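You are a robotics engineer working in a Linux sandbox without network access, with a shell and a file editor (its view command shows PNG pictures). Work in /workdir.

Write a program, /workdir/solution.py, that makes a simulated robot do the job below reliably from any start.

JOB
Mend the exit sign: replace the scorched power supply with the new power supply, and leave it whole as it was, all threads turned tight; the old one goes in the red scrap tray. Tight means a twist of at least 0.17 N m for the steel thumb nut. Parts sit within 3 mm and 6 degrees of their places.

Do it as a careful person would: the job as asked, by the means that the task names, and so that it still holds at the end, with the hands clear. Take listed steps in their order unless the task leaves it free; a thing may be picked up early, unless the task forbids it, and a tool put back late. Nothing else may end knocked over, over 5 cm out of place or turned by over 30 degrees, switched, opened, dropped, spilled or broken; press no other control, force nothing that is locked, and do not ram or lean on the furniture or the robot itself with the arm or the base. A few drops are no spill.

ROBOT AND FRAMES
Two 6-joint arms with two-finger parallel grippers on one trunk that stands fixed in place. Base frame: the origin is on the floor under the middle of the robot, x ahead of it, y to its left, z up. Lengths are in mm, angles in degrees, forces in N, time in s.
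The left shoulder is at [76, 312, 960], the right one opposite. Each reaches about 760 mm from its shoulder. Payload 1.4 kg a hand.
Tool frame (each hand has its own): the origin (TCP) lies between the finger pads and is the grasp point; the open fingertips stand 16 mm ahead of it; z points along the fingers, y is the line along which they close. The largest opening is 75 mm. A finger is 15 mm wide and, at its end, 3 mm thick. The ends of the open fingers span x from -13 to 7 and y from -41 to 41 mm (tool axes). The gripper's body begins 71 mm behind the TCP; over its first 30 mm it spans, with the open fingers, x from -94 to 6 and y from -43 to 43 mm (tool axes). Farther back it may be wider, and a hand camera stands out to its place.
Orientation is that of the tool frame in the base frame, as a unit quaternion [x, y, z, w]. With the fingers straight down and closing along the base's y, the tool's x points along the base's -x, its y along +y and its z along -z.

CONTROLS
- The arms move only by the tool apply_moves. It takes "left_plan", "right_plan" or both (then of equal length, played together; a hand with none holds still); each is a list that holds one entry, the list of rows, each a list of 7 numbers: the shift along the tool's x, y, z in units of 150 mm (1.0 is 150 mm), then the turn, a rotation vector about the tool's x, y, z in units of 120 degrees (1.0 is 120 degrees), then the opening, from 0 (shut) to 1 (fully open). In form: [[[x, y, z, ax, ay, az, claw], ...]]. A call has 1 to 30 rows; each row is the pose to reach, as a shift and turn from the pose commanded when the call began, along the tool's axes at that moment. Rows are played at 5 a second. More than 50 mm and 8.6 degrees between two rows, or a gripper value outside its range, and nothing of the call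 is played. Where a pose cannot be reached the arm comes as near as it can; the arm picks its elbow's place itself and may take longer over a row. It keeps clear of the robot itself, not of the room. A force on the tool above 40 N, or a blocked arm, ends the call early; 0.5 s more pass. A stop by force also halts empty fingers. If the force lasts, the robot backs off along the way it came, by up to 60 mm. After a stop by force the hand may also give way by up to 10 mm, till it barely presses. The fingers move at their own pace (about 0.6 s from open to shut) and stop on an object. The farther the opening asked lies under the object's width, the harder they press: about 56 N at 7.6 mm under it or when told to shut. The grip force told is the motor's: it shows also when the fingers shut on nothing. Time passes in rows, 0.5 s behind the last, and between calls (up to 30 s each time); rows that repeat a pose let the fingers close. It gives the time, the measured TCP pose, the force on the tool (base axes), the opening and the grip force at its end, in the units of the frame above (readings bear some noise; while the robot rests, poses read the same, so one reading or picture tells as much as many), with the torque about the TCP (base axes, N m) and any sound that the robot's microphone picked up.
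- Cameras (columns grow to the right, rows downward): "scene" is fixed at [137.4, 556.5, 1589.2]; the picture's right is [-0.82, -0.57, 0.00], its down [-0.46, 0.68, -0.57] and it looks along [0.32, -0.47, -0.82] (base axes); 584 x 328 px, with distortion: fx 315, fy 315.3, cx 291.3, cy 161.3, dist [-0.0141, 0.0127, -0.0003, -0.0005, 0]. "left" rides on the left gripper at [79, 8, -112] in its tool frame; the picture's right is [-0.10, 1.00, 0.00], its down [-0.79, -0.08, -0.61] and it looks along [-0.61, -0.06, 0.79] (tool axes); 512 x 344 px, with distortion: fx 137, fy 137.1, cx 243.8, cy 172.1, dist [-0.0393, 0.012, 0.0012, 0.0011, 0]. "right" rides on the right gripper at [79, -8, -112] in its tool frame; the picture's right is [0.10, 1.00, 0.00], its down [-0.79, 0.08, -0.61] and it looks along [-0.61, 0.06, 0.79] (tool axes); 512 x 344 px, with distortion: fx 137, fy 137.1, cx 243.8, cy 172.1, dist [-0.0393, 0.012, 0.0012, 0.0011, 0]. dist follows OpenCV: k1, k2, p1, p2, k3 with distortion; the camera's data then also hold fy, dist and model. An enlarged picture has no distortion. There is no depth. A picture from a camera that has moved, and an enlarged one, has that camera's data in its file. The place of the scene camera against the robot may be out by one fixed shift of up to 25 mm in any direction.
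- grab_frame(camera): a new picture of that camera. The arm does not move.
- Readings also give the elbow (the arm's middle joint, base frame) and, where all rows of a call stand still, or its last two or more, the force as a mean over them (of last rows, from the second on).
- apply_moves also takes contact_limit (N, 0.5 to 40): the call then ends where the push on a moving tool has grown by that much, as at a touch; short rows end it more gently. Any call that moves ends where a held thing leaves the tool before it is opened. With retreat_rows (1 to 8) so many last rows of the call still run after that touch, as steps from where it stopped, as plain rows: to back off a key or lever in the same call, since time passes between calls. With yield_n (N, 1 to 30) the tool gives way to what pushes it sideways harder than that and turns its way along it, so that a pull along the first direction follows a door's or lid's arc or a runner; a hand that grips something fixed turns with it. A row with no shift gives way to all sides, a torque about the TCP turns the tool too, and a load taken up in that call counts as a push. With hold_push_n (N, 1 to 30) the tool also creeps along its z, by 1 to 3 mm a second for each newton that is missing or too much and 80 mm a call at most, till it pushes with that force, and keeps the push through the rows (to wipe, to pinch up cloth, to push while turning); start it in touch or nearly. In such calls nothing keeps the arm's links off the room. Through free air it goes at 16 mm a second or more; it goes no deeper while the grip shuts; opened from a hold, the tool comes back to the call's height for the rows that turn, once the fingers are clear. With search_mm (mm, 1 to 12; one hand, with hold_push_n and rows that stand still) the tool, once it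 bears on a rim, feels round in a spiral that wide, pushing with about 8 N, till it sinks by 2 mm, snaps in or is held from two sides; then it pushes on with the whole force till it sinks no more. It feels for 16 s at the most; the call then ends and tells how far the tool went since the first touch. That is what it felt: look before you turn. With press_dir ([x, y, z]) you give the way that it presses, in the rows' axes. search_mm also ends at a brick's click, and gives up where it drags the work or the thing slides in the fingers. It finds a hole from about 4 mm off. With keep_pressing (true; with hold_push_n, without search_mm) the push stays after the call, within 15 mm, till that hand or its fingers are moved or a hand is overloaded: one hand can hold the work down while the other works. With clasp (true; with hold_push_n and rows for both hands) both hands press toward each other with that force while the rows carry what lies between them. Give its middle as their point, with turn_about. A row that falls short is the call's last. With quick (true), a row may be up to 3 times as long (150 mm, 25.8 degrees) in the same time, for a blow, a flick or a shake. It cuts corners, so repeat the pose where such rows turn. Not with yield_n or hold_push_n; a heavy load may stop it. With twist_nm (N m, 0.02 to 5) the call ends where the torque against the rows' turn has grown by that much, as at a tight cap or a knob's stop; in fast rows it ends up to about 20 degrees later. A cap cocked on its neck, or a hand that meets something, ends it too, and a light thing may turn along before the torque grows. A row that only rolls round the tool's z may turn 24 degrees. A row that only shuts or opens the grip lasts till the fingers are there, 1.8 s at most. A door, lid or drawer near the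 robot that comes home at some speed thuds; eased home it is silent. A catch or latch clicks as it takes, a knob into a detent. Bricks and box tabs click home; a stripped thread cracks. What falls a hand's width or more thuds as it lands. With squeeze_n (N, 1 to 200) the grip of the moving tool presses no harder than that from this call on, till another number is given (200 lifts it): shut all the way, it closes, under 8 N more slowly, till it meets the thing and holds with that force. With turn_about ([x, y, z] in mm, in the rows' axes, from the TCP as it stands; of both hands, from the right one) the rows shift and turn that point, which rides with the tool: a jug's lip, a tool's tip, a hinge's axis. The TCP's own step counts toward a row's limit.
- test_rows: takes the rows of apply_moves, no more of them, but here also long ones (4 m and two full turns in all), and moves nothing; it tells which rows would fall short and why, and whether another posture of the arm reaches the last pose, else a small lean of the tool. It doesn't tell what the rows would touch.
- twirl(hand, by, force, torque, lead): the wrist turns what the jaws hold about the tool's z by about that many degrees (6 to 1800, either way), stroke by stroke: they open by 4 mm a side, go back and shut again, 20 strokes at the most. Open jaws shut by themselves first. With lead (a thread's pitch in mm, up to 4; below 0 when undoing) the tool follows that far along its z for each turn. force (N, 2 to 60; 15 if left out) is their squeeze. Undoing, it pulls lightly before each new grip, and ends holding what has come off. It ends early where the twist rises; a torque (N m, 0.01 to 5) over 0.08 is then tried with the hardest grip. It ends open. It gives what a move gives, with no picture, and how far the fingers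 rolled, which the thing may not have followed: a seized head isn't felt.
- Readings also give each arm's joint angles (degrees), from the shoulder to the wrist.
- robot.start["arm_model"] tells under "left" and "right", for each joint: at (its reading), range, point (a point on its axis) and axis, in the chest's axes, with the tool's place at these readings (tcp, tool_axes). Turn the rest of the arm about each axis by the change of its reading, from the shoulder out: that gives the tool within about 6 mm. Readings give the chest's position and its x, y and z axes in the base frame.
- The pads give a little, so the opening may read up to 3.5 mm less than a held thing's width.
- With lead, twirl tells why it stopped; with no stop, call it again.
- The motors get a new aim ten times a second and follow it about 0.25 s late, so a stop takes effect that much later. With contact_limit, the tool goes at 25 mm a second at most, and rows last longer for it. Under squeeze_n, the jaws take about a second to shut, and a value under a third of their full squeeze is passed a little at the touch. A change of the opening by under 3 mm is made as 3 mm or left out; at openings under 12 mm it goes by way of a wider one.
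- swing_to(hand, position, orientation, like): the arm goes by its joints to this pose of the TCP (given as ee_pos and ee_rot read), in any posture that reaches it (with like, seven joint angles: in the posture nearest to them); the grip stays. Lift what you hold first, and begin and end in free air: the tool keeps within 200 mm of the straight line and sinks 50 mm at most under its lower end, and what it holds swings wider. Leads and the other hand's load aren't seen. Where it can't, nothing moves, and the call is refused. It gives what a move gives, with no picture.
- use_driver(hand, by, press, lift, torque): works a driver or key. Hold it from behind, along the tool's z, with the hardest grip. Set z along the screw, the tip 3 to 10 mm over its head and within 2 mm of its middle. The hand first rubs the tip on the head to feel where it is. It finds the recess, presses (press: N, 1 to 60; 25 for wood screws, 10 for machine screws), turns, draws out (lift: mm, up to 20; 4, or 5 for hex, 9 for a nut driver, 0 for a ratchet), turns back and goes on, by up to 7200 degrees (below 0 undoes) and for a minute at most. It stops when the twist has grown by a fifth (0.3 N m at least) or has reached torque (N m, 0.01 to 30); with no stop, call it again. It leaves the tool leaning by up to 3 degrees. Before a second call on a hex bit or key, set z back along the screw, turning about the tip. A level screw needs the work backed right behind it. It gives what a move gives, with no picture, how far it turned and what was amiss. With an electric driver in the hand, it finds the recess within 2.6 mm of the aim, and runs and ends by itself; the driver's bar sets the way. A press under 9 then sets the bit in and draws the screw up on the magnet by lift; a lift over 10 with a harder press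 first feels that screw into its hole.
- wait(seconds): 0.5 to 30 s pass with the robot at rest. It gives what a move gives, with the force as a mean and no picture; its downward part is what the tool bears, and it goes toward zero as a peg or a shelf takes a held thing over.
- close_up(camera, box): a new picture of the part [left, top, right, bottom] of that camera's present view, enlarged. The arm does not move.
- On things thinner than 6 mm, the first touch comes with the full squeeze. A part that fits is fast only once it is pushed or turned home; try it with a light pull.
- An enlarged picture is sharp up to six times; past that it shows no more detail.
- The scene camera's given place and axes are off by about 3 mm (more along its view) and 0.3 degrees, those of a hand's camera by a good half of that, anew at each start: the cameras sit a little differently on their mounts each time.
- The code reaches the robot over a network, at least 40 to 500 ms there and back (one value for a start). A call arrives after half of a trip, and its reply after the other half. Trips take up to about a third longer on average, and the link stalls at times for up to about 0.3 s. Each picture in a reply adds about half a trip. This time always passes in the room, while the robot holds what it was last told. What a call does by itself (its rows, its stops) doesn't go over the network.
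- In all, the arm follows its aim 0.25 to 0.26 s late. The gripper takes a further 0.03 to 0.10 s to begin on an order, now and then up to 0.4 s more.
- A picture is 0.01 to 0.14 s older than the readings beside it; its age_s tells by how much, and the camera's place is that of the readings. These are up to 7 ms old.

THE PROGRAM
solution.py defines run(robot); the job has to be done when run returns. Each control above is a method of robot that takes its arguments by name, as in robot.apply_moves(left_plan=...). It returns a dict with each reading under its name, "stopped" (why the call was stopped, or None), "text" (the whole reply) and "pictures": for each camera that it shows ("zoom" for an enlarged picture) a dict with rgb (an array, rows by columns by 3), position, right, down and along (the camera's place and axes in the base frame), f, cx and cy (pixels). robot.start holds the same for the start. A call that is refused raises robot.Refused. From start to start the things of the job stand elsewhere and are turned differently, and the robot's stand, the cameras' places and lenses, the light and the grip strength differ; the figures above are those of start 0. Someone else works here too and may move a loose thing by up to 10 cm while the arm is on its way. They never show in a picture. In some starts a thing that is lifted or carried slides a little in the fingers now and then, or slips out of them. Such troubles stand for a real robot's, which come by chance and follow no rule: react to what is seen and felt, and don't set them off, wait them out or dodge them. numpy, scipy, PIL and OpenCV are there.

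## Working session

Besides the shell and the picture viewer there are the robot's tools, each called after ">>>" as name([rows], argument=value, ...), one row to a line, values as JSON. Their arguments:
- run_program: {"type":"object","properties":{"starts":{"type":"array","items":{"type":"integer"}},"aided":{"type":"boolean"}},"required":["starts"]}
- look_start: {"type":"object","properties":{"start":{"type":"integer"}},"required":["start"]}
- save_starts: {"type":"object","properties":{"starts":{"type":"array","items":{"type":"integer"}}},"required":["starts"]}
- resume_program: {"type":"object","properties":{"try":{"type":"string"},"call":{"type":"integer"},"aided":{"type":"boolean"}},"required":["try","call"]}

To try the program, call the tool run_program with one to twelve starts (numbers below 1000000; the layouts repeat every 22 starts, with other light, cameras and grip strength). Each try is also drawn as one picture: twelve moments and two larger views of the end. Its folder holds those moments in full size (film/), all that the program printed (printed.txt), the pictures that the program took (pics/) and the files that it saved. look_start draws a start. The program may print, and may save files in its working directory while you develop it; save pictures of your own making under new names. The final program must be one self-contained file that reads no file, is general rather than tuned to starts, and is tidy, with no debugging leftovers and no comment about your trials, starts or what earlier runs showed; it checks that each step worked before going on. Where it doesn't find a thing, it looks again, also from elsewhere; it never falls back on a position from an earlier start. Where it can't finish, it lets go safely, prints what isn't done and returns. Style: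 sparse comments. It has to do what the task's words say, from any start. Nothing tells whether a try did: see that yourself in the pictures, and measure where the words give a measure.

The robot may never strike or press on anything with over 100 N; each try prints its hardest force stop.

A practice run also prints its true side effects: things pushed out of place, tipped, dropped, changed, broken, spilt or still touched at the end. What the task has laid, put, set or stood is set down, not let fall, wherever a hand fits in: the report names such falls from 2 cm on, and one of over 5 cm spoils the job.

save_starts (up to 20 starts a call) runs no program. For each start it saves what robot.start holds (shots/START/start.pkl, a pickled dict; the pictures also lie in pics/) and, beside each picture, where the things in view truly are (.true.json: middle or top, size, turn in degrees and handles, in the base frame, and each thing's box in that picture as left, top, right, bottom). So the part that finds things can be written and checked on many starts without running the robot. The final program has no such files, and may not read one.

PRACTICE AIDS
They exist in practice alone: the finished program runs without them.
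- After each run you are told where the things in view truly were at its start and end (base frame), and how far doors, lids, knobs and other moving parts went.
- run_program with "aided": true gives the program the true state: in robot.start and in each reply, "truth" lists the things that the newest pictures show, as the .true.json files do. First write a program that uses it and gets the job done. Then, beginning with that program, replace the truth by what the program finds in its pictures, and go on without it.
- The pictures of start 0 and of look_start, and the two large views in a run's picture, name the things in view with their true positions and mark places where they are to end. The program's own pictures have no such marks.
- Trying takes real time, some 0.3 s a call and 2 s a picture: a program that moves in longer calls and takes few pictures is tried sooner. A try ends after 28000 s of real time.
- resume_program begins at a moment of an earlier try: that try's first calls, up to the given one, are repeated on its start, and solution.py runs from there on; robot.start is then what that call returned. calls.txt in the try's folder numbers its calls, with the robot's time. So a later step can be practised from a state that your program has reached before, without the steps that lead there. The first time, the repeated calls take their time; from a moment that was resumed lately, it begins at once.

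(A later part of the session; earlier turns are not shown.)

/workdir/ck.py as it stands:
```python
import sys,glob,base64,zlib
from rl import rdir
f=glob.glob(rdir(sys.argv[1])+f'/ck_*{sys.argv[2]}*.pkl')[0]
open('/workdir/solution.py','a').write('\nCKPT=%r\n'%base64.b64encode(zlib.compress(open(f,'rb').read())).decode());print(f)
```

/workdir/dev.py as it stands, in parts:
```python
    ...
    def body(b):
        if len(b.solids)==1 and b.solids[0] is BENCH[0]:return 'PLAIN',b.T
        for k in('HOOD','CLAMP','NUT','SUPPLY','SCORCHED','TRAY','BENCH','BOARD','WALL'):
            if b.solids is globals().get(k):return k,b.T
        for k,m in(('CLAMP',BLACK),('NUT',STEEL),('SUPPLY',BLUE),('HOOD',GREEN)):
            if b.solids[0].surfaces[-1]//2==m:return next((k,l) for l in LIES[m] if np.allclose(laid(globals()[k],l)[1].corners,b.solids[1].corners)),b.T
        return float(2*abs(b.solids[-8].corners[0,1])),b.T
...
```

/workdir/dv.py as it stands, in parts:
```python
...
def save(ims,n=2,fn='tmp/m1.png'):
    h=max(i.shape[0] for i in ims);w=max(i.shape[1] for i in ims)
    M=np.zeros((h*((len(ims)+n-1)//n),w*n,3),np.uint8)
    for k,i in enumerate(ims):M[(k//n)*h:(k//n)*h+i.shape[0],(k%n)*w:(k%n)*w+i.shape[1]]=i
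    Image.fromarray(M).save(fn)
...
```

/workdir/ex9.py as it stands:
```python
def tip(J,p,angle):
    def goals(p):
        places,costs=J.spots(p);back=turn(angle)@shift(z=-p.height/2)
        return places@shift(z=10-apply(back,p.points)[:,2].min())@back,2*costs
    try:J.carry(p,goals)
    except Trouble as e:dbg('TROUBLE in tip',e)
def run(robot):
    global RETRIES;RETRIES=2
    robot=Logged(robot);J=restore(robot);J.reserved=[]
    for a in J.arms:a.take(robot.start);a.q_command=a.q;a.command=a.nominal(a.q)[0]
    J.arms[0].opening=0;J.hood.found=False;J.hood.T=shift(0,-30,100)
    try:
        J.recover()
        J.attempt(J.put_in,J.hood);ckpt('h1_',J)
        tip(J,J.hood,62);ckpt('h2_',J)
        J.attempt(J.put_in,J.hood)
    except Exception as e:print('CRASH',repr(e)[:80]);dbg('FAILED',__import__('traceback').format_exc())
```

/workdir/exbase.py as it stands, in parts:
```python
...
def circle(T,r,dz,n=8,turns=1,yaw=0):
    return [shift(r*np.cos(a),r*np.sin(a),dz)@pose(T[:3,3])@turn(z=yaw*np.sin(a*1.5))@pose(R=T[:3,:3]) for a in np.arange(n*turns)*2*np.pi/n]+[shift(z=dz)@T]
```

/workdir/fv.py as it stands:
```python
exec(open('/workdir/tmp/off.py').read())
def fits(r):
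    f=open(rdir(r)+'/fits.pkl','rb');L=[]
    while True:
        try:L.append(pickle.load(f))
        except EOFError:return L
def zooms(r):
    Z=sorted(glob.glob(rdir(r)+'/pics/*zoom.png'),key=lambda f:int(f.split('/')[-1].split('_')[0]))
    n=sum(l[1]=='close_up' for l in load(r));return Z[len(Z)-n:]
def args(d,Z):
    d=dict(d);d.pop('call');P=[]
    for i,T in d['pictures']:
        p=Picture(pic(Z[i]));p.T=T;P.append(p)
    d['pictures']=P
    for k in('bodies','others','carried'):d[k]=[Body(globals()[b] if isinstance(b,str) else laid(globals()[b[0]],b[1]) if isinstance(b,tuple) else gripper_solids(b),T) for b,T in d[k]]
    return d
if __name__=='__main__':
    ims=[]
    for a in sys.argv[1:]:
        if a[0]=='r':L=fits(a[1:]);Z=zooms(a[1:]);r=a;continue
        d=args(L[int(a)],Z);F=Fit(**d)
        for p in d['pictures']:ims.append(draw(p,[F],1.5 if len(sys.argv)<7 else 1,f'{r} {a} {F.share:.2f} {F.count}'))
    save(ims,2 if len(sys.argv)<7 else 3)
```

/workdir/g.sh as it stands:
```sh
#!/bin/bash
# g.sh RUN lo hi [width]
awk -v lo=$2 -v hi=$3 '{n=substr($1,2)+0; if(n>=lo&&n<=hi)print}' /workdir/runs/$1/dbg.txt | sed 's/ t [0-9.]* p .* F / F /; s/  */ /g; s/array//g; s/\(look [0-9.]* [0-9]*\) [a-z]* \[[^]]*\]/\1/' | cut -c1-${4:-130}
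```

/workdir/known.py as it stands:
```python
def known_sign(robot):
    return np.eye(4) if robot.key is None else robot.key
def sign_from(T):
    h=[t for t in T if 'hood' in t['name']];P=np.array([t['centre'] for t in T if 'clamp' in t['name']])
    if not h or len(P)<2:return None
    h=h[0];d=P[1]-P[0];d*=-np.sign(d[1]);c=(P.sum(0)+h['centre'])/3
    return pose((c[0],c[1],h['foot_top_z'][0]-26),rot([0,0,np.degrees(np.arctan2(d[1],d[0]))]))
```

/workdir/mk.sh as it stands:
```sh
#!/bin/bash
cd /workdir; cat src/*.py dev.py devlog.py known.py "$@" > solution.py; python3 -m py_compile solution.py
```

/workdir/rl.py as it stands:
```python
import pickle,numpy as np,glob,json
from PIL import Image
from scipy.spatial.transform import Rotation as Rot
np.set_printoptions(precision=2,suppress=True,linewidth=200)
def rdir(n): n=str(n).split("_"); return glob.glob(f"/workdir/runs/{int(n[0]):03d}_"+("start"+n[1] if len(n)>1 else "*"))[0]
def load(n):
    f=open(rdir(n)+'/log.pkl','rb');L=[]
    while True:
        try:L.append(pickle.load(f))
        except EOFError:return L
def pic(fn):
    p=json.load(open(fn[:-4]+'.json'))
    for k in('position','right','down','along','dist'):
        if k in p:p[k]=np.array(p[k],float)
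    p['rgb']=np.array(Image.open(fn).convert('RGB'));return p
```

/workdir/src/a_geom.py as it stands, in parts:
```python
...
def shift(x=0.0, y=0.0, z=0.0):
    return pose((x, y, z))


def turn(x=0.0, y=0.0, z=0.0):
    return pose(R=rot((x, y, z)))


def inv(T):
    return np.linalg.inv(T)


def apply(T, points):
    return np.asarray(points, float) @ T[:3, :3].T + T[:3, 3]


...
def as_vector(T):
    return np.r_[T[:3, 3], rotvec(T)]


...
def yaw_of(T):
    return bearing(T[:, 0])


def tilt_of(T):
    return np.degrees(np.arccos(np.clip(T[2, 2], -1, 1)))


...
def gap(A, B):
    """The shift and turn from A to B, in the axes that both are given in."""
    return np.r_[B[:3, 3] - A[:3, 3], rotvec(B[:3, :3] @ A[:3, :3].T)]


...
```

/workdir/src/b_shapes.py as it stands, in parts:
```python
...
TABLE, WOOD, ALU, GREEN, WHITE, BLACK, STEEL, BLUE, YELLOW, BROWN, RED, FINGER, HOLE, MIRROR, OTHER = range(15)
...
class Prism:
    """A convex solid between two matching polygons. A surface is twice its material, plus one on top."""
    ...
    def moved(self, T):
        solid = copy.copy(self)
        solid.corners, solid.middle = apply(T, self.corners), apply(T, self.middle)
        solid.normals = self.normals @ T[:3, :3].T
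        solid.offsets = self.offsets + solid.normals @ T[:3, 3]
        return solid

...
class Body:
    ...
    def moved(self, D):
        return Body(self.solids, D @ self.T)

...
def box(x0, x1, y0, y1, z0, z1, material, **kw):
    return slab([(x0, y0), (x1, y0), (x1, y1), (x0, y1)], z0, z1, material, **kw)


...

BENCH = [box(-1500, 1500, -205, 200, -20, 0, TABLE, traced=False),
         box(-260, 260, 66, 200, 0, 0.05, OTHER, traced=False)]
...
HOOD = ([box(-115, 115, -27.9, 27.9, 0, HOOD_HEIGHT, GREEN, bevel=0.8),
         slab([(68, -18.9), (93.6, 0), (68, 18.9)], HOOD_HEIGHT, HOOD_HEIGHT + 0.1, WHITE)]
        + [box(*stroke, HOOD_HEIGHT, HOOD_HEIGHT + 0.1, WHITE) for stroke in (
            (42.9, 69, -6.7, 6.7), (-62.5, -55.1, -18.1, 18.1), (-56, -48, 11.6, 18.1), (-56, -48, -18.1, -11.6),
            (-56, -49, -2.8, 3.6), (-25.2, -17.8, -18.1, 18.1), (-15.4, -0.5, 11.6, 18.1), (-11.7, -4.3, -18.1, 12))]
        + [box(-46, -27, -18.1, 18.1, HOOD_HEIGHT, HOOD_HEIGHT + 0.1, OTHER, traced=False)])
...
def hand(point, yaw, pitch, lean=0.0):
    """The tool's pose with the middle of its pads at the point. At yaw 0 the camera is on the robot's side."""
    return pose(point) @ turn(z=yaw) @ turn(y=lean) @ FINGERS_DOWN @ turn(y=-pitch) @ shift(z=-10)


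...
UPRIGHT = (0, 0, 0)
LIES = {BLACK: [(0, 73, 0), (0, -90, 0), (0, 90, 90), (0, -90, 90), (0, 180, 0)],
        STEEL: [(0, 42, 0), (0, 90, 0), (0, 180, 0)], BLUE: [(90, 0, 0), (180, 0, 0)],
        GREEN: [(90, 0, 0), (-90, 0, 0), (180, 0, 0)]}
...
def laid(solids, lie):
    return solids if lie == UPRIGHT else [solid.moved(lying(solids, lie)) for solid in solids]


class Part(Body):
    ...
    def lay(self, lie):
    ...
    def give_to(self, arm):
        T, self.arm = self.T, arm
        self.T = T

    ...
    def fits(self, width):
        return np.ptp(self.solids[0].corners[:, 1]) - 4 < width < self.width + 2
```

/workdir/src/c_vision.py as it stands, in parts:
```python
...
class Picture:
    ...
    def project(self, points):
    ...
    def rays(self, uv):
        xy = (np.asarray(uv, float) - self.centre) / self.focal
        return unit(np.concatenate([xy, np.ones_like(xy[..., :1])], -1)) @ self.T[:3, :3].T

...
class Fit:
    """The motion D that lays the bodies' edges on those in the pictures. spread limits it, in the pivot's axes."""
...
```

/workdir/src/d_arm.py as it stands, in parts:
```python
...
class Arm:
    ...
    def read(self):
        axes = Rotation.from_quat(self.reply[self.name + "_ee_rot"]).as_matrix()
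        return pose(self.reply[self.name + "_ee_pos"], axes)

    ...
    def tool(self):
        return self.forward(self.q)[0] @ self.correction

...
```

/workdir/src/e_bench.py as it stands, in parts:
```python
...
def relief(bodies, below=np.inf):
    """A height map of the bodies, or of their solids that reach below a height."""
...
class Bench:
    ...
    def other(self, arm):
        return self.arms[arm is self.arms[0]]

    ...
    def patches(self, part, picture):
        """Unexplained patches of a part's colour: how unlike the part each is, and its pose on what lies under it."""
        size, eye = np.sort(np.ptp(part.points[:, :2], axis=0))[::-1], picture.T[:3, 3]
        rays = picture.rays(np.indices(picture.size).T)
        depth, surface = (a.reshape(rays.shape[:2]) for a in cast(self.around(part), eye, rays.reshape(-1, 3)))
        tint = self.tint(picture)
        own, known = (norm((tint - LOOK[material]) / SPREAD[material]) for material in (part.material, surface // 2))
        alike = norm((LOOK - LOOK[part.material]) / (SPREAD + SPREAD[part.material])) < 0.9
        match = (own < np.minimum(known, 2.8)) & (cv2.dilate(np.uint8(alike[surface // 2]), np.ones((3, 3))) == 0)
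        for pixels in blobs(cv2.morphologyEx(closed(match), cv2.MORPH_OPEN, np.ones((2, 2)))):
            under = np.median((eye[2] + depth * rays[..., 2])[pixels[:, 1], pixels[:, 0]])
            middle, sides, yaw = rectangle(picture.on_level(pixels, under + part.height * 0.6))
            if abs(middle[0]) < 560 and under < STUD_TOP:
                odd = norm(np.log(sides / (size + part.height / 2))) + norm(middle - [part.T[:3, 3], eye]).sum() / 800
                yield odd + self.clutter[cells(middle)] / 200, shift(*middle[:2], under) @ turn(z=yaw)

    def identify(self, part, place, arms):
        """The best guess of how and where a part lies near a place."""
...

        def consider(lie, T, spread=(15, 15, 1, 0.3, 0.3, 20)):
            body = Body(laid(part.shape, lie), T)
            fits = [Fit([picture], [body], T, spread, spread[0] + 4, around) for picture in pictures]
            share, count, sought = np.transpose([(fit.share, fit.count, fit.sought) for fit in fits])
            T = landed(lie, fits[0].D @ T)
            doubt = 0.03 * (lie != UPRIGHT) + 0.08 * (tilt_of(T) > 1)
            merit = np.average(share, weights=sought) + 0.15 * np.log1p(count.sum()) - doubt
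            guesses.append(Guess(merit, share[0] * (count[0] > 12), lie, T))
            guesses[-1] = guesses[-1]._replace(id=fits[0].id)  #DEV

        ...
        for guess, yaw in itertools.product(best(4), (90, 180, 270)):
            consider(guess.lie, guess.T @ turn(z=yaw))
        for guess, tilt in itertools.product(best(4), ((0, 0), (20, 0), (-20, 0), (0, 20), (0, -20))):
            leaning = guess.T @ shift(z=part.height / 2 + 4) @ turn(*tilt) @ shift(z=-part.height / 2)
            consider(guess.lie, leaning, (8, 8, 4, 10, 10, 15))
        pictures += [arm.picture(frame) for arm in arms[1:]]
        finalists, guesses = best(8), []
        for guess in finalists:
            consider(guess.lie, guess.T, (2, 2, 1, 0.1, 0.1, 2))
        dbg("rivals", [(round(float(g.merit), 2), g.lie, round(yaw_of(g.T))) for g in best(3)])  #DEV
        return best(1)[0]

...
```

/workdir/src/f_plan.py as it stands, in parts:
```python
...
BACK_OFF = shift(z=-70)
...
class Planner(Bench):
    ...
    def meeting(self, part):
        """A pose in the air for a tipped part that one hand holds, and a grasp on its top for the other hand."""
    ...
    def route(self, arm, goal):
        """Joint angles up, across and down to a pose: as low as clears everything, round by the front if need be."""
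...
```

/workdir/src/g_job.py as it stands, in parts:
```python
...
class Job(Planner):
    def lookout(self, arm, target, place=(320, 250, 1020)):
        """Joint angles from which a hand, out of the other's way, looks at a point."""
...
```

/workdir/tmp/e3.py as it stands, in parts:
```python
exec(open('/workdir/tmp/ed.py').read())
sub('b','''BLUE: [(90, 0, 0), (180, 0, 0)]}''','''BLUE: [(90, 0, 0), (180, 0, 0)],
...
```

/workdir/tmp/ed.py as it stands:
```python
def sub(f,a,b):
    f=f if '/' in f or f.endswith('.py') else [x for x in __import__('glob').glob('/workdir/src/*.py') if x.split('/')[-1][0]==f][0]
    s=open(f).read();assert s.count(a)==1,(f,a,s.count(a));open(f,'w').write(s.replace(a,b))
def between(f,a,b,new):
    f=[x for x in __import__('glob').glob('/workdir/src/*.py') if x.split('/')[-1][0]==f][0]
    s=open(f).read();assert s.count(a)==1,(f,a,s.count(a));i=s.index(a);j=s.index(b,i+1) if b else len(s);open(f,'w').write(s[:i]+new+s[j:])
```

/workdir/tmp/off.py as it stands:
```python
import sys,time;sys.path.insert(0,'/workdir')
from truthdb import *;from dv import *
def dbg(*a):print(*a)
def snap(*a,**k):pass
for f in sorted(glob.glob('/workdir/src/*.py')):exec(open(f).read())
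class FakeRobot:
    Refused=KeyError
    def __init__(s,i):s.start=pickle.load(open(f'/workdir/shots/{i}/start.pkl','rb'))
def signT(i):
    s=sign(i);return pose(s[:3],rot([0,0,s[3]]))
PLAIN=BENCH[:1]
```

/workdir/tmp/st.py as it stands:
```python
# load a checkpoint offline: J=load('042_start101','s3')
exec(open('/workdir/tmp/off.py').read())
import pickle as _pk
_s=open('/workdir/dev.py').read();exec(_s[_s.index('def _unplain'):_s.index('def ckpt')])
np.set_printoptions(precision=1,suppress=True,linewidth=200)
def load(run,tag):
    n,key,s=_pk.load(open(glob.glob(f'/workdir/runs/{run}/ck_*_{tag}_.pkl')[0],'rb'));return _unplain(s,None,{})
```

```bash
cd /workdir && cat > tmp/q4.py <<'E'
exec(open('/workdir/fv.py').read().split("if __name__")[0])
np.set_printoptions(precision=2,suppress=True)
S=signT(106%22)
for l in load('44_106')[:22]:
    for t in l[3].get('truth',[]):
        if 'hood' in t['name'] and l[0] in(0,145,147,148,150):print(l[0],t,apply(inv(S),t['centre']),t['yaw']-yaw_of(S))
E
python3 tmp/q4.py | cut -c1-330; cat dv.py | head -30
```

```text
148 {'name': 'green sign hood', 'centre': [378.0, 97.0, 758.0], 'size': [230.0, 56.0, 36.0], 'yaw': -87.0, 'tilt': 180, 'foot_top_z': [740.0, 776.0]} [ -10.18 -148.72   28.  ] 0.75
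150 {'name': 'green sign hood', 'centre': [378.0, 97.0, 758.0], 'size': [230.0, 56.0, 36.0], 'yaw': -87.0, 'tilt': 180, 'foot_top_z': [740.0, 776.0]} [ -10.18 -148.72   28.  ] 0.75
from rl import *
import cv2
def logfit(a):pass
def draw(P,fits,sc=2,text=''):
    im=cv2.resize(P.rgb.astype(np.uint8),None,fx=sc,fy=sc,interpolation=cv2.INTER_CUBIC)
    for F in fits:
        if not hasattr(F,'debug'):continue
        edges,D,good,err=F.debug;k=0
        for e in edges:
            if e.picture is P:
                for a,g,s in zip(P.project(e.points@D[:3,:3].T+D[:3,3]),good[k:],e.sure):
                    cv2.circle(im,tuple(int(round(x*16)) for x in (a+.5)*sc-.5),int(8+5*sc),((0,255,255) if s else (0,120,255)) if g else ((255,0,0) if s else (255,160,0)),-1,cv2.LINE_AA,4)
            k+=len(e.points)
    cv2.putText(im,text,(4,14),0,0.45,(255,0,255),1,cv2.LINE_AA)
    return im
def save(ims,n=2,fn='tmp/m1.png'):
    h=max(i.shape[0] for i in ims);w=max(i.shape[1] for i in ims)
    M=np.zeros((h*((len(ims)+n-1)//n),w*n,3),np.uint8)
    for k,i in enumerate(ims):M[(k//n)*h:(k//n)*h+i.shape[0],(k%n)*w:(k%n)*w+i.shape[1]]=i
    Image.fromarray(M).save(fn)
def plot(x,y,title='',size=260,line=False):
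    im=np.full((size,size if not line else 2*size,3),255,np.uint8);h,w=im.shape[:2]
    f=lambda v,V,n:(10+(v-V.min())/(np.ptp(V)+1e-9)*(n-20))
    x,y=np.asarray(x),np.asarray(y);X=f(x,x,w).astype(int);Y=h-f(y,y,h).astype(int)
    cv2.line(im,(int(f(0,x,w)),0),(int(f(0,x,w)),h),(200,200,200));cv2.line(im,(0,h-int(f(0,y,h))),(w,h-int(f(0,y,h))),(200,200,200))
    for p in zip(X,Y):cv2.circle(im,tuple(map(int,p)),1,(0,0,200),-1)
    if line:cv2.polylines(im,[np.c_[X,Y].astype(np.int32)],False,(120,120,255))
    cv2.putText(im,f'{title} x{x.min():.2f}..{x.max():.2f} y{y.min():.2f}..{y.max():.2f}',(2,10),0,.36,(200,0,0));cv2.rectangle(im,(0,0),(w,h),(0,0,0));return im
```

```bash
cd /workdir && cat > tmp/q4.py <<'E'
exec(open('/workdir/fv.py').read().split("if __name__")[0])
np.set_printoptions(precision=2,suppress=True)
L=fits('44_106');Z=zooms('44_106');ims=[]
T=shift(-10.2,-148.7)@turn(z=.75)
for k in(100,113,116,118):
    d=args(L[k],Z);P=d['pictures'][0];b=laid(HOOD,(180,0,0))[0]
    im=cv2.resize(P.rgb.astype(np.uint8),None,fx=1.5,fy=1.5,interpolation=cv2.INTER_CUBIC)
    for a in P.project(apply(T,b.corners)):cv2.circle(im,tuple(int(x) for x in (a+.5)*1.5),2,(255,0,255),-1)
    ims.append(im);F=Fit([P],[Body(laid(HOOD,(180,0,0)),T)],T,(5,5,5,3,3,3),6,d['others']);print(F.share,F.count,gap(T,F.D@T))
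save(ims)
E
python3 tmp/q4.py | cut -c1-330
```

```text
0.9642857142857143 54 [-0.85  2.44 -0.7  -0.09  0.32  0.1 ]
0.9824561403508771 56 [ 0.9   2.54 -1.22 -0.29  0.38 -0.52]
0.8888888888888888 88 [-0.69  3.23 -3.48 -0.32 -1.5  -0.34]
0.7608695652173914 70 [ 2.27  3.4  -2.37 -0.33 -0.42 -0.24]
```

View /workdir/tmp/m1.png

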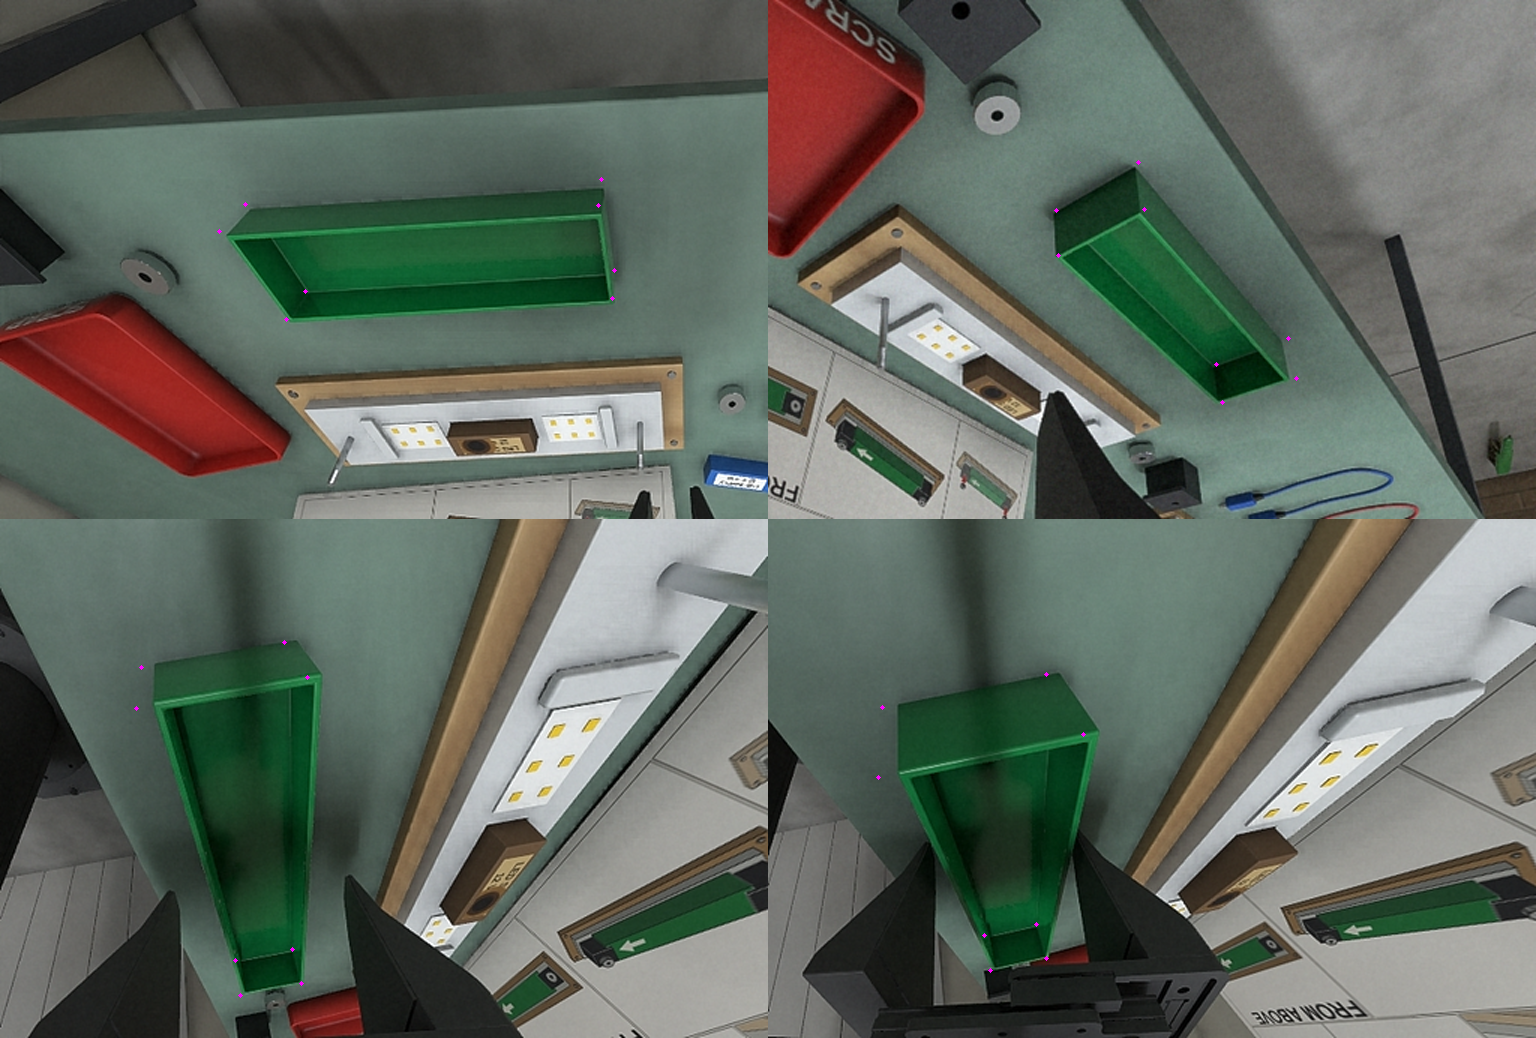

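```bash
cd /workdir && cat > tmp/q4.py <<'E'
exec(open('/workdir/fv.py').read().split("if __name__")[0])
np.set_printoptions(precision=1,suppress=True)
L=fits('44_106');Z=zooms('44_106');ims=[]
for k in(2,14,26,38,44,78,79,80,98,99,100,101,102,103):
    d=args(L[k],Z);F=Fit(**d);print(k,L[k]['bodies'][0][0],as_vector(d['pivot']),round(F.share,2),F.count,as_vector(F.D@d['pivot']))
E
python3 tmp/q4.py | cut -c1-330
```

```text
2 HOOD [  -6.6 -142.4    0.     0.     0.     0.2] 0.4 113 [ -11.4 -145.1   -0.4    0.2    0.     0.2]
14 ('HOOD', (90, 0, 0)) [  -6.6 -142.4    0.     0.     0.     0.2] 0.25 46 [  -7.9 -143.5    0.2    0.    -0.     3.2]
26 ('HOOD', (-90, 0, 0)) [  -6.6 -142.4    0.     0.     0.     0.2] 0.32 32 [  -8.1 -145.3    0.     0.    -0.     2.3]
38 ('HOOD', (180, 0, 0)) [  -6.6 -142.4    0.     0.     0.     0.2] 0.62 67 [ -11.4 -145.1   -0.4    0.     0.     0.2]
44 ('HOOD', (180, 0, 0)) [  -6.6 -142.4    0.    -0.    -0.  -179.8] 0.62 67 [ -11.4 -145.1   -0.4   -0.1    0.  -179.8]
78 ('HOOD', (180, 0, 0)) [ -11.6 -145.3    4.1    0.     0.     0.2] 0.83 78 [  -8.8 -144.1    1.4    7.8    1.2    1. ]
79 ('HOOD', (180, 0, 0)) [ -11.6 -139.2    5.2   20.     0.1    0.2] 0.78 52 [  -9.4 -139.6    4.9   19.9    2.     1.3]
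80 ('HOOD', (180, 0, 0)) [ -11.5 -151.5    5.2  -20.     0.     0.2] 0.82 80 [ -11.  -152.6    3.4  -22.6   -1.8   -0.9]
98 ('HOOD', (180, 0, 0)) [ -10.7 -146.1    5.9    7.8    1.2    1. ] 0.71 77 [  -9.3 -146.1    5.8    7.8    1.2    0.6]
99 ('HOOD', (180, 0, 0)) [ -10.7 -146.1    5.9    7.8    1.2    1. ] 0.62 66 [ -10.2 -145.8    5.6    7.8    1.2    0.7]
100 ('HOOD', (180, 0, 0)) [ -10.7 -146.1    5.9   -1.9   12.3 -178.5] 0.71 77 [  -9.3 -146.1    5.8   -2.    12.3 -179. ]
101 ('HOOD', (180, 0, 0)) [ -10.7 -146.1    5.9   -1.9   12.3 -178.5] 0.63 67 [ -10.2 -145.9    5.6   -1.9   12.3 -178.9]
102 ('HOOD', (180, 0, 0)) [ -15.5 -157.3   14.5   -2.8   35.1  175.6] 0.38 38 [ -15.5 -156.6   14.3   -2.8   35.1  175.6]
103 ('HOOD', (180, 0, 0)) [ -15.5 -157.3   14.5   -2.8   35.1  175.6] 0.45 43 [ -15.6 -157.    14.1   -2.8   35.1  175.8]
```

```bash
cd /workdir && grep -ho " w 5[0-9.]* [0-9.]*" runs/04*/dbg.txt runs/03*/dbg.txt | awk '{print $2}' | sort | uniq -c | tr '\n' ' '; cat > tmp/q4.py <<'E'
exec(open('/workdir/fv.py').read().split("if __name__")[0])
np.set_printoptions(precision=1,suppress=True)
L=fits('44_106');Z=zooms('44_106');ims=[]
for l in load('44_106'):
    if l[0] in(148,149,163):print(l[0],{k:v for k,v in l[2].items() if 'plan' not in k},[(k,v) for k,v in l[3].items() if 'grasp' in k])
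T=shift(-10.2,-146)@turn(z=.5)
D=[args(L[k],Z) for k in(100,113,116,118,123,127)]
for h,w0,w1,bv in((36.1,27.9,27.9,.8),(34,27.9,27.9,.8),(33,27.9,27.9,.8),(36.1,27.2,27.2,.8),(36.1,27.9,27.9,2),(35,27.6,27.6,1.2),(36.1,27.,27.9,.8),(36.1,27.9,26.5,.8)):
    B=[Prism([(-115,-w1,0),(115,-w1,0),(115,w1,0),(-115,w1,0)],[(-115,-w0,h),(115,-w0,h),(115,w0,h),(-115,w0,h)],GREEN,bevel=bv)];B[0].surfaces[:]=2*GREEN
    out=[]
    for d in D:
        o=[b.moved(shift(z=-6)) if b.solids[0] is BENCH[0] else b for b in d['others']]
        F=Fit(d['pictures'],[Body(B,T)],T,(5,5,3,.5,.5,3),6,o);out.append(f'{F.share:.2f}/{F.count} z{(F.D@T)[2,3]:.1f}')
    print(h,w0,w1,bv,*out)
E
python3 tmp/q4.py | cut -c1-330
```

```text
      2 55.1       1 55.3       4 55.4       7 55.5      25 55.6      44 55.7       7 55.8       6 55.9 148 {'squeeze_n': 30} [('left_grasp_force', 30.8), ('right_grasp_force', 0.1)]
149 {'seconds': 0.5} [('left_grasp_force', 30.3), ('right_grasp_force', 0.1)]
163 {'squeeze_n': 30} [('left_grasp_force', 0.1), ('right_grasp_force', 25.4)]
36.1 27.9 27.9 0.8 0.90/98 z-3.5 0.79/83 z-1.6 0.92/103 z-0.9 0.82/84 z-0.9 0.64/69 z-0.7 0.79/89 z-3.7
34 27.9 27.9 0.8 0.94/103 z-1.5 0.99/104 z-0.8 0.93/102 z0.9 0.78/79 z0.1 0.70/76 z-1.5 0.75/82 z-1.6
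33 27.9 27.9 0.8 0.93/101 z-0.0 0.98/103 z0.4 0.94/105 z1.7 0.74/74 z0.7 0.73/77 z-2.7 0.75/82 z-0.6
36.1 27.2 27.2 0.8 0.85/91 z-1.0 0.93/98 z-1.9 0.80/90 z0.3 0.82/87 z-0.9 0.85/90 z-1.9 0.82/93 z-1.9
36.1 27.9 27.9 2 0.90/95 z-2.1 1.00/105 z-1.6 0.92/103 z0.1 0.76/74 z-0.8 0.65/70 z0.3 0.81/90 z-2.7
35 27.6 27.6 1.2 0.89/97 z-1.0 0.99/104 z-0.9 0.93/105 z1.4 0.84/85 z1.0 0.75/79 z-3.2 0.75/85 z-2.2
36.1 27.0 27.9 0.8 0.88/95 z-1.7 0.99/104 z-1.9 0.86/96 z-0.2 0.79/83 z0.4 0.84/90 z-1.4 0.80/91 z-1.5
36.1 27.9 26.5 0.8 0.85/92 z-1.1 0.93/98 z-2.1 0.86/96 z-0.8 0.75/77 z-2.1 0.60/64 z-0.4 0.82/91 z-3.5
```

```bash
cd /workdir && cat > tmp/q4.py <<'E'
exec(open('/workdir/fv.py').read().split("if __name__")[0])
np.set_printoptions(precision=1,suppress=True)
L=fits('44_106');Z=zooms('44_106');ims=[]
for k,b in((100,(135,115,235,215)),(113,(170,100,270,200)),(118,(70,95,230,195)),(127,(285,95,445,195))):
    P=args(L[k],Z)['pictures'][0];ims.append(cv2.resize(np.clip(P.rgb[b[1]:b[3],b[0]:b[2]]*1.7,0,255).astype(np.uint8),None,fx=4,fy=4,interpolation=cv2.INTER_CUBIC))
save(ims)
E
python3 tmp/q4.py | cut -c1-330
```

```text
(no output)
```

View /workdir/tmp/m1.png

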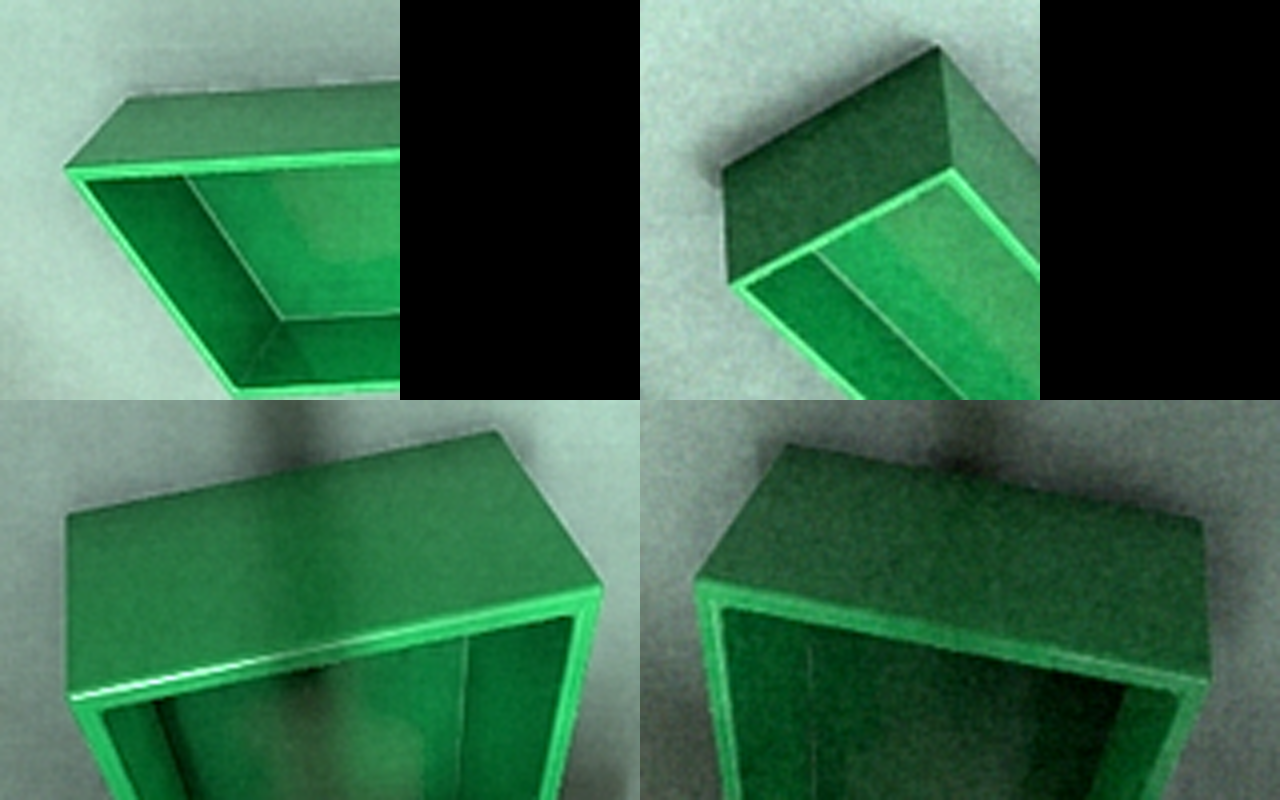

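```bash
cd /workdir && cat > tmp/e4.py <<'E'
exec(open('/workdir/tmp/ed.py').read())
sub('b','box(-1500, 1500, -205, 200, -20, 0, TABLE','box(-1500, 1500, -205, 200, -20, -4, TABLE')
sub('b','< width < self.width + 2','< width < self.width + (5 if self.tipped else 2)')
sub('e','''under = np.median((eye[2] + depth * rays[..., 2])[pixels[:, 1], pixels[:, 0]])''','''under = max(np.median((eye[2] + depth * rays[..., 2])[pixels[:, 1], pixels[:, 0]]), 0)''')
sub('e','spread=(15, 15, 1, 0.3, 0.3, 20)','spread=(15, 15, 2.5, 0.3, 0.3, 20)')
sub('e','(2, 2, 1, 0.1, 0.1, 2))','(2.5, 2.5, 2.5, 0.1, 0.1, 2))')
sub('e','''            doubt = 0.03 * (lie != UPRIGHT) + 0.08 * (tilt_of(T) > 1)
''','''            under = relief([Body(body.solids, T)]) > 0
            propped = np.any((ground > 0)[under] | ~self.bare[under])
            doubt = 0.03 * (lie != UPRIGHT) + (0.08 if propped else 0.4) * (tilt_of(T) > 1.5)
''')
E
python3 tmp/e4.py; cat > tmp/idn.py <<'E'
"""replay identify: python3 tmp/idn.py RUN ckpt part firstfit secondfit"""
exec(open('/workdir/fv.py').read().split("if __name__")[0]);ld=load
exec(open('/workdir/tmp/st.py').read().split('\n',2)[2]);lj=load;load=ld
r,ck,name,a,b=sys.argv[1:6];L=fits(r);Z=zooms(r);J=lj(rdir(r).split('/')[-1],ck);p=next(p for p in J.parts if name in p.name);p.found=False
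D=[args(L[int(k)],Z) for k in(a,b)]
class A:
    def __init__(s,d):s.picture=lambda f:d['pictures'][0]
J.around=lambda p:D[0]['others'];t=time.time()
g=J.identify(p,D[0]['pivot'],[A(d) for d in D]);print(g[:3],as_vector(g.T),time.time()-t)
E
python3 tmp/idn.py 43_106 s5 hood 82 82 2>&1 | tail -3;  cp runs/043_start106/ck_131_s5_.pkl runs/044_start106/; python3 tmp/idn.py 44_106 s5 hood 2 113
```

```text
rivals [(1.52, (180, 0, 0), 0), (1.52, (180, 0, 0), -180), (1.26, (0, 0, 0), 0)]
(np.float64(1.517262585016239), np.float64(0.7777777777777778), (180, 0, 0)) [ -11.3 -145.4    0.1    0.     0.     0.2] 5.865857839584351
rivals [(1.53, (180, 0, 0), 0), (1.53, (180, 0, 0), -180), (1.35, (0, 0, 0), 0)]
(np.float64(1.5263304459670926), np.float64(0.7962962962962963), (180, 0, 0)) [ -11.1 -145.4    0.     0.     0.     0.2] 5.686062812805176
```

```bash
cd /workdir && ./mk.sh ex9.py && python3 ck.py 43_106 s5
```

```text
/workdir/runs/043_start106/ck_131_s5_.pkl
```

>>> resume_program(try="043_start106", call=138, aided=true)

```text
start 106: the program ran to its end; ended at 832 s after 117 calls; force stops 0; side effects: none; picture: runs/045_start106/film.png
truly, at the start (base frame, mm): green sign hood middle [527.0, 93.0, 784.0], turned -88.0 degrees; black end clamp middle [522.0, 220.0, 786.0], turned -88.0 degrees; black end clamp middle [532.0, -35.0, 786.0], turned 92.0 degrees; new power supply middle [608.0, 331.0, 752.0], turned -102.0 degrees; steel thumb nut middle [522.0, 226.0, 814.0], turned -88.0 degrees; steel thumb nut middle [532.0, -41.0, 814.0], turned -88.0 degrees; scrap tray top [492.0, -184.0, 744.0], turned -78.0 degrees; blue plug lead middle [390.0, 520.0, 743.0]; red plug lead middle [386.0, 635.0, 743.0]; blue barrel plug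 middle [478.0, 490.0, 747.0], turned -88.0 degrees; blue barrel plug middle [475.0, 556.0, 747.0], turned -88.0 degrees; red scrap tray middle [492.0, -184.0, 755.0], turned -78.0 degrees; red barrel plug middle [474.0, 605.0, 747.0], turned -88.0 degrees; red barrel plug middle [471.0, 671.0, 747.0], turned -88.0 degrees; exit sign leaflet middle [671.0, 51.0, 889.0], turned -85.0 degrees
truly, at the end (base frame, mm): green sign hood middle [527.0, 93.0, 784.0], turned -88.0 degrees; black end clamp middle [509.0, 373.0, 760.0], turned -87.0 degrees; black end clamp middle [363.0, -172.0, 760.0], turned 92.0 degrees; new power supply middle [608.0, 331.0, 752.0], turned -102.0 degrees; steel thumb nut middle [393.0, -108.0, 747.0], turned -85.0 degrees; scrap tray top [492.0, -184.0, 744.0], turned -78.0 degrees; exit sign leaflet middle [671.0, 51.0, 889.0], turned -85.0 degrees; red scrap tray middle [492.0, -184.0, 755.0], turned -78.0 degrees; blue barrel plug middle [478.0, 490.0, 747.0], turned -88.0 degrees; blue plug lead middle [390.0, 520.0, 743.0]
```

```bash
cd /workdir && ./g.sh 045_start106 0 999 180 | grep -v "look\|route\|label" | head -70
```

```text
[0] !! start None stopped in row 8 (left hand): the held thing left the tool; the commanded pose is now the measured one None
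[136] arrived [ 0.99 2.52 -1.18 0. 0.12 -0.22]
[142] rivals [(1.53, (180, 0, 0), 0), (1.53, (180, 0, 0), -180), (1.35, (0, 0, 0), 0)]
[142] find hood [(0.81, (180, 0, 0), 98, ([ -11., -145., 0., 0., 0., 0.]))] []
[143] plan hood 3.84 22 [('left', ([-49., -0., 31.]), 20, ([ -48., -102.]), 0, -90)]
[144] arrived [-0.13 2.29 1.71 0.11 -0.04 -0.11]
[145] fit115 hood 0.92 103 [ 0.43 0.65 -0.56 0. 0.05 0.02]
[147] fit117 hood 0.82 84 [ 0.4 -0.4 -0.46 -0.04 0.06 -0.3 ]
[147] reach hood [-0.42 1.27 1.49]
[150] fit120 hood 0.94 63 [-0.06 -0.38 -0.29 -0.07 0.05 -0.05]
[150] meeting 24.38 [ 20. -60. 200.] [([ 4., 25., 139., -60., 25., 99.]), ([ 25., 53., 100., -71., 17., -64.])]
[151] arrived [ 0.19 2.23 6.89 2.13 -0.1 -0.2 ]
[153] arrived [-0.18 -0.67 -0.66 -0.39 -0.29 -0.12]
[155] handed [-0.86 -0.37 1. 0.02 0.13 0.12] F [0.1, 0.6, 0.3] T [-0.03, 0.1, 0.04] w 55.6 31.2 
[156] plan hood 2.62 22 [('right', ([52., -1., 35.]), 5, ([ 36., -102.]), 0, 90)]
[157] arrived [-1.84 1.99 -3.79 -0.53 -0.24 0.13]
[159] arrived [-1.64 2.78 3.6 0.39 0.58 -0.25]
[160] fit122 hood 0.93 199 [-1.7 -0.32 -1.57 0.23 0.57 -0.33]
[161] down [ 0.16 -1.4 -0.71 -0.04 -0.07 0.12] F [0.8, 1.2, 5.7] T [0.07, -0.1, 0.05] w 55.6 31.7 
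[163] fit124 hood 0.96 230 [ 0.81 0.38 0.08 -0.02 -0.06 0. ]
[163] plan hood 6.5 22 [('left', ([-13., -0., 33.]), 20, ([0., 0.]), 0, -90)]
[164] arrived [-0.36 1.64 -2.21 -0.05 -0.29 0.21]
[165] arrived [-1.12 -1.89 -1.33 -0.25 0.27 0.09]
[166] fit126 hood 0.95 224 [ 0.5 0.01 -0.25 0.02 -0.14 -0.19]
[168] fit128 hood 0.95 206 [ 0.1 0.32 0.14 -0.02 -0.01 -0.04]
[168] reach hood [-0.9 1.77 0.83]
[171] arrived [ 1.45 1.55 3.6 0.32 -0.39 0.05]
[172] fit130 hood 0.94 249 [ 0.14 -0.06 0.49 0.08 -0.02 -0.03]
[175] fit132 hood 0.95 256 [ 0.01 0.02 -0.04 0.06 -0.02 -0.01]
[175] sunk 7.5 [-0.06 0.23 -0. 0.49 0.09 0.06]
[176] down [ 1.2 -0.45 0.34 0.02 -0.13 0.05] F [1.3, -0.7, 0.8] T [0.09, 0.02, -0.04] w 55.6 26.0 
[178] fit134 hood 0.97 231 [ 1.05 -0.24 0.37 0.3 -0.06 0.09]
[178] seated [ 1.05 -0.24 0.37 0.3 -0.06 0.09] [([0.7, -0.0, 44.0], 0, 0)]
[178] CKPT h1_
[178] plan hood 10.19 22 [('left', ([-12., -0., 34.]), 12, ([-24., -86.]), 0, -90)]
[179] arrived [ 0.13 1.52 -0.82 -0.08 0.01 0.11]
[180] fit136 hood 0.97 231 [ 0.96 -0.15 0.25 0.26 0.07 0.14]
[182] fit138 hood 0.97 207 [ 0.88 -0.2 0.17 0.07 0.17 0.11]
[182] reach hood [ 0.21 1.11 -0.19]
[185] arrived [ 2.39 4.05 6.95 1.66 -1.19 0.16]
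[189] arrived [ 1.3 0.95 -2.16 -0.61 0.09 -0.1 ]
[195] rivals [(1.88, (90, 0, 0), -1), (1.77, (90, 0, 0), 179), (1.77, (-90, 0, 0), -1)]
[195] find hood [(1.0, (90, 0, 0), 238, ([ -31., -130., 0., 0., 0., -1.]))] [([-31.4, -129.9, 28.0], -1, 90)]
[196] CKPT h2_
[196] plan hood 3.52 22 [('left', ([-49., -0., 43.]), 20, ([ -48., -102.]), 0, -90)]
[197] arrived [ 0.43 1.03 1.62 0.21 0.08 -0.1 ]
[198] fit256 hood 0.1 11 [-4.16 -2.46 -0.01 0. 0. -1.68]
[199] fit258 hood 0.06 8 [-3.08 -3.33 -0.01 0. 0. -2.21]
[199] TROUBLE the hood is not where it was
[203] arrived [ 0.36 1.58 -1.59 -0.36 0.09 -0.1 ]
[209] rivals [(1.88, (90, 0, 0), -1), (1.76, (90, 0, 0), 179), (1.76, (-90, 0, 0), -1)]
[209] find hood [(1.0, (90, 0, 0), 360, ([-113., -90., 0., 0., -0., -1.]))] [([-113.0, -90.6, 28.0], -1, 90)]
[210] plan hood 10.26 22 [('right', ([51., -0., 42.]), 30, ([ 48., -102.]), 0, 90)]
[211] arrived [ 0.74 -2.02 0.28 0.25 -0.42 0.52]
[213] arrived [ 2.6 -1.52 -2.55 -0.73 -0.55 -0.34]
[214] fit377 hood 0.94 107 [-0.14 0.35 -0.49 -0.01 0.13 0.11]
[216] fit379 hood 0.96 115 [-0.75 -0.05 0.2 -0.09 0.1 0.04]
[216] reach hood [ 0.13 -0.08 -1.02]
[220] fit381 hood 0.98 92 [-0.77 0.86 1.16 0.21 0.56 -0.26]
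[220] meeting 3.33 [100. -60. 140.] [([ 16., 36., 84., 43., 39., -52.]), ([ 44., 21., 137., -49., 104., -95.])]
[221] arrived [-2.99 1.19 5.15 0.05 1.11 0.25]
[223] arrived [ 0.37 -0.04 3.18 0.26 -0.75 -0.06]
[225] handed [-0.75 -0.78 1.97 0.08 -0.42 0.03] F [-0.3, 0.9, 0.5] T [-0.02, -0.08, 0.02] w 55.6 26.2 
[226] plan hood 2.61 22 [('left', ([-52., -1., 32.]), 20, ([ -48., -102.]), 0, -90)]
[227] arrived [-0.82 1.97 -3.3 -0.23 -0.14 0.2 ]
[228] arrived [ 1.33 2.61 3.24 0.83 -0.36 -0.08]
[229] fit383 hood 0.89 200 [-2.32 -1. 0.07 0.5 1.18 -0. ]
[230] down [-0.84 -3.23 -0.3 0.01 0.23 -0.16] F [-0.8, -0.3, 4.3] T [0.03, 0.16, -0.04] w 55.6 26.3 
[232] fit385 hood 1.0 227 [-0.21 -0.5 -0.11 0. 0.09 0.22]
[232] plan hood 4.92 22 [('left', ([-13., -0., 33.]), 20, ([0., 0.]), 0, -90)]
```

```bash
cd /workdir && pkill -f kin.py; cut -c1-150 tmp/k1.txt; grep label runs/045_start106/dbg.txt | head -4; cat > tmp/q3.py <<'E'
exec(open('/workdir/tmp/st.py').read())
M=[]
def dbg(*a):
    if a[0]=='meeting':M.append(a)
for d in sorted(glob.glob('/workdir/runs/04[03]*')):
  run=d.split('/')[-1];out=[]
  for lie in LIES[GREEN][2:]:
   for k in(0,1):
    try:J=load(run,'s5')
    except IndexError:continue
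    J.reserved=[];J.failed_holds=[];p=J.hood;p.lay(lie);p.T=shift(-10,-120)@turn(z=5)
    a=J.arms[k];g=turn(z=90*a.side)@hand((0,-46,p.grip_height),0,20);a.q=J.lookout(a,(0,0,0));a.correction=np.eye(4);p.T=a.tool@inv(g);p.give_to(a)
    try:
        place,gr=J.meeting(p);out.append(f'{M[-1][1]:.0f} {place[:3,3]}');J.route(a,place@inv(p.place));J.route(J.other(a),place@gr@BACK_OFF)
    except Trouble as e:out.append(str(e))
  print(run,*out)
E
python3 tmp/q3.py 2>&1 | cut -c1-220
```

```text
0 ok cpu 59 rows 2136 trunk 82 cost 17 legs 18 zmax 289 ['moved scorched supply [-17. -98.] 157 (0, 0, 0)', "Trouble('')"]
1 ok cpu 50 rows 2100 trunk 89 cost 28 legs 19 zmax 282 ['moved new supply [-293.  -68.] -72 (0, 0, 0)', "Trouble('')"]
2 ok cpu 35 rows 1962 trunk 70 cost 7 legs 15 zmax 298 []
3 ok cpu 49 rows 2014 trunk 86 cost 18 legs 16 zmax 284 ['moved new supply [-253.   50.] 145 (0, 0, 0)', "Trouble('')"]
4 ok cpu 33 rows 2047 trunk 89 cost 9 legs 16 zmax 284 ['moved left end clamp [-229.  -91.] 58 (0, 0, 0)', "Trouble('')"]
Traceback (most recent call last):
  File "/workdir/kin.py", line 82, in <module>
    for yaw in(-90,90):print(a.name,yaw,[[(round(float(min(a.strain(T),99))),round(float(min(cr(T),9)))) for T in[p.T@turn(z=yaw)@hand((0,-p.grip_plac
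                                                                                             ~~^^^
TypeError: Planner.crowding.<locals>.cost() missing 1 required positional argument: 'tool'
[163] label 4.48 5.0
[166] label 4.12 5.27
[168] label 4.06 5.27
[178] label 4.12 5.28
040_start58 17 [100. -60. 200.] 28 [ 20. -60. 200.]
040_start61 18 [-300. -120.  200.] 18 [-140. -120.  200.]
040_start62 20 [100. -60. 200.] 25 [ 20. -60. 200.]
040_start64 25 [ -60. -120.  200.] 28 [100. -60. 200.]
040_start65 there is no way to right the hood there is no way to right the hood
040_start66 20 [ 20. -60. 200.] there is no way to right the hood
040_start67 12 [ 20. -60. 200.] 14 [-60. -60. 200.]
040_start68 15 [ 20. -60. 200.] 31 [100. -60. 200.]
040_start71
040_start74 26 [-60. -60. 200.] there is no way to right the hood
043_start101 18 [-140. -120.  200.] 12 [-300. -120.  200.]
043_start102 21 [ 20. -60. 200.] 33 [100. -60. 200.]
043_start103 18 [100. -60. 200.] 19 [100. -60. 200.]
043_start104 37 [100. -60. 200.] 43 [100. -60. 200.]
043_start105 17 [-300. -120.  200.] 14 [-300. -120.  200.]
043_start106 24 [ 20. -60. 200.] 30 [ 20. -60. 200.]
043_start107 13 [-140.  -60.  200.] 11 [-140.  -60.  200.]
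043_start108 18 [ 20. -60. 200.] 21 [-60. -60. 200.]
043_start109 32 [-140. -120.  200.] there is no way to right the hood
043_start110 18 [ 20. -60. 200.] there is no way to right the hood
```

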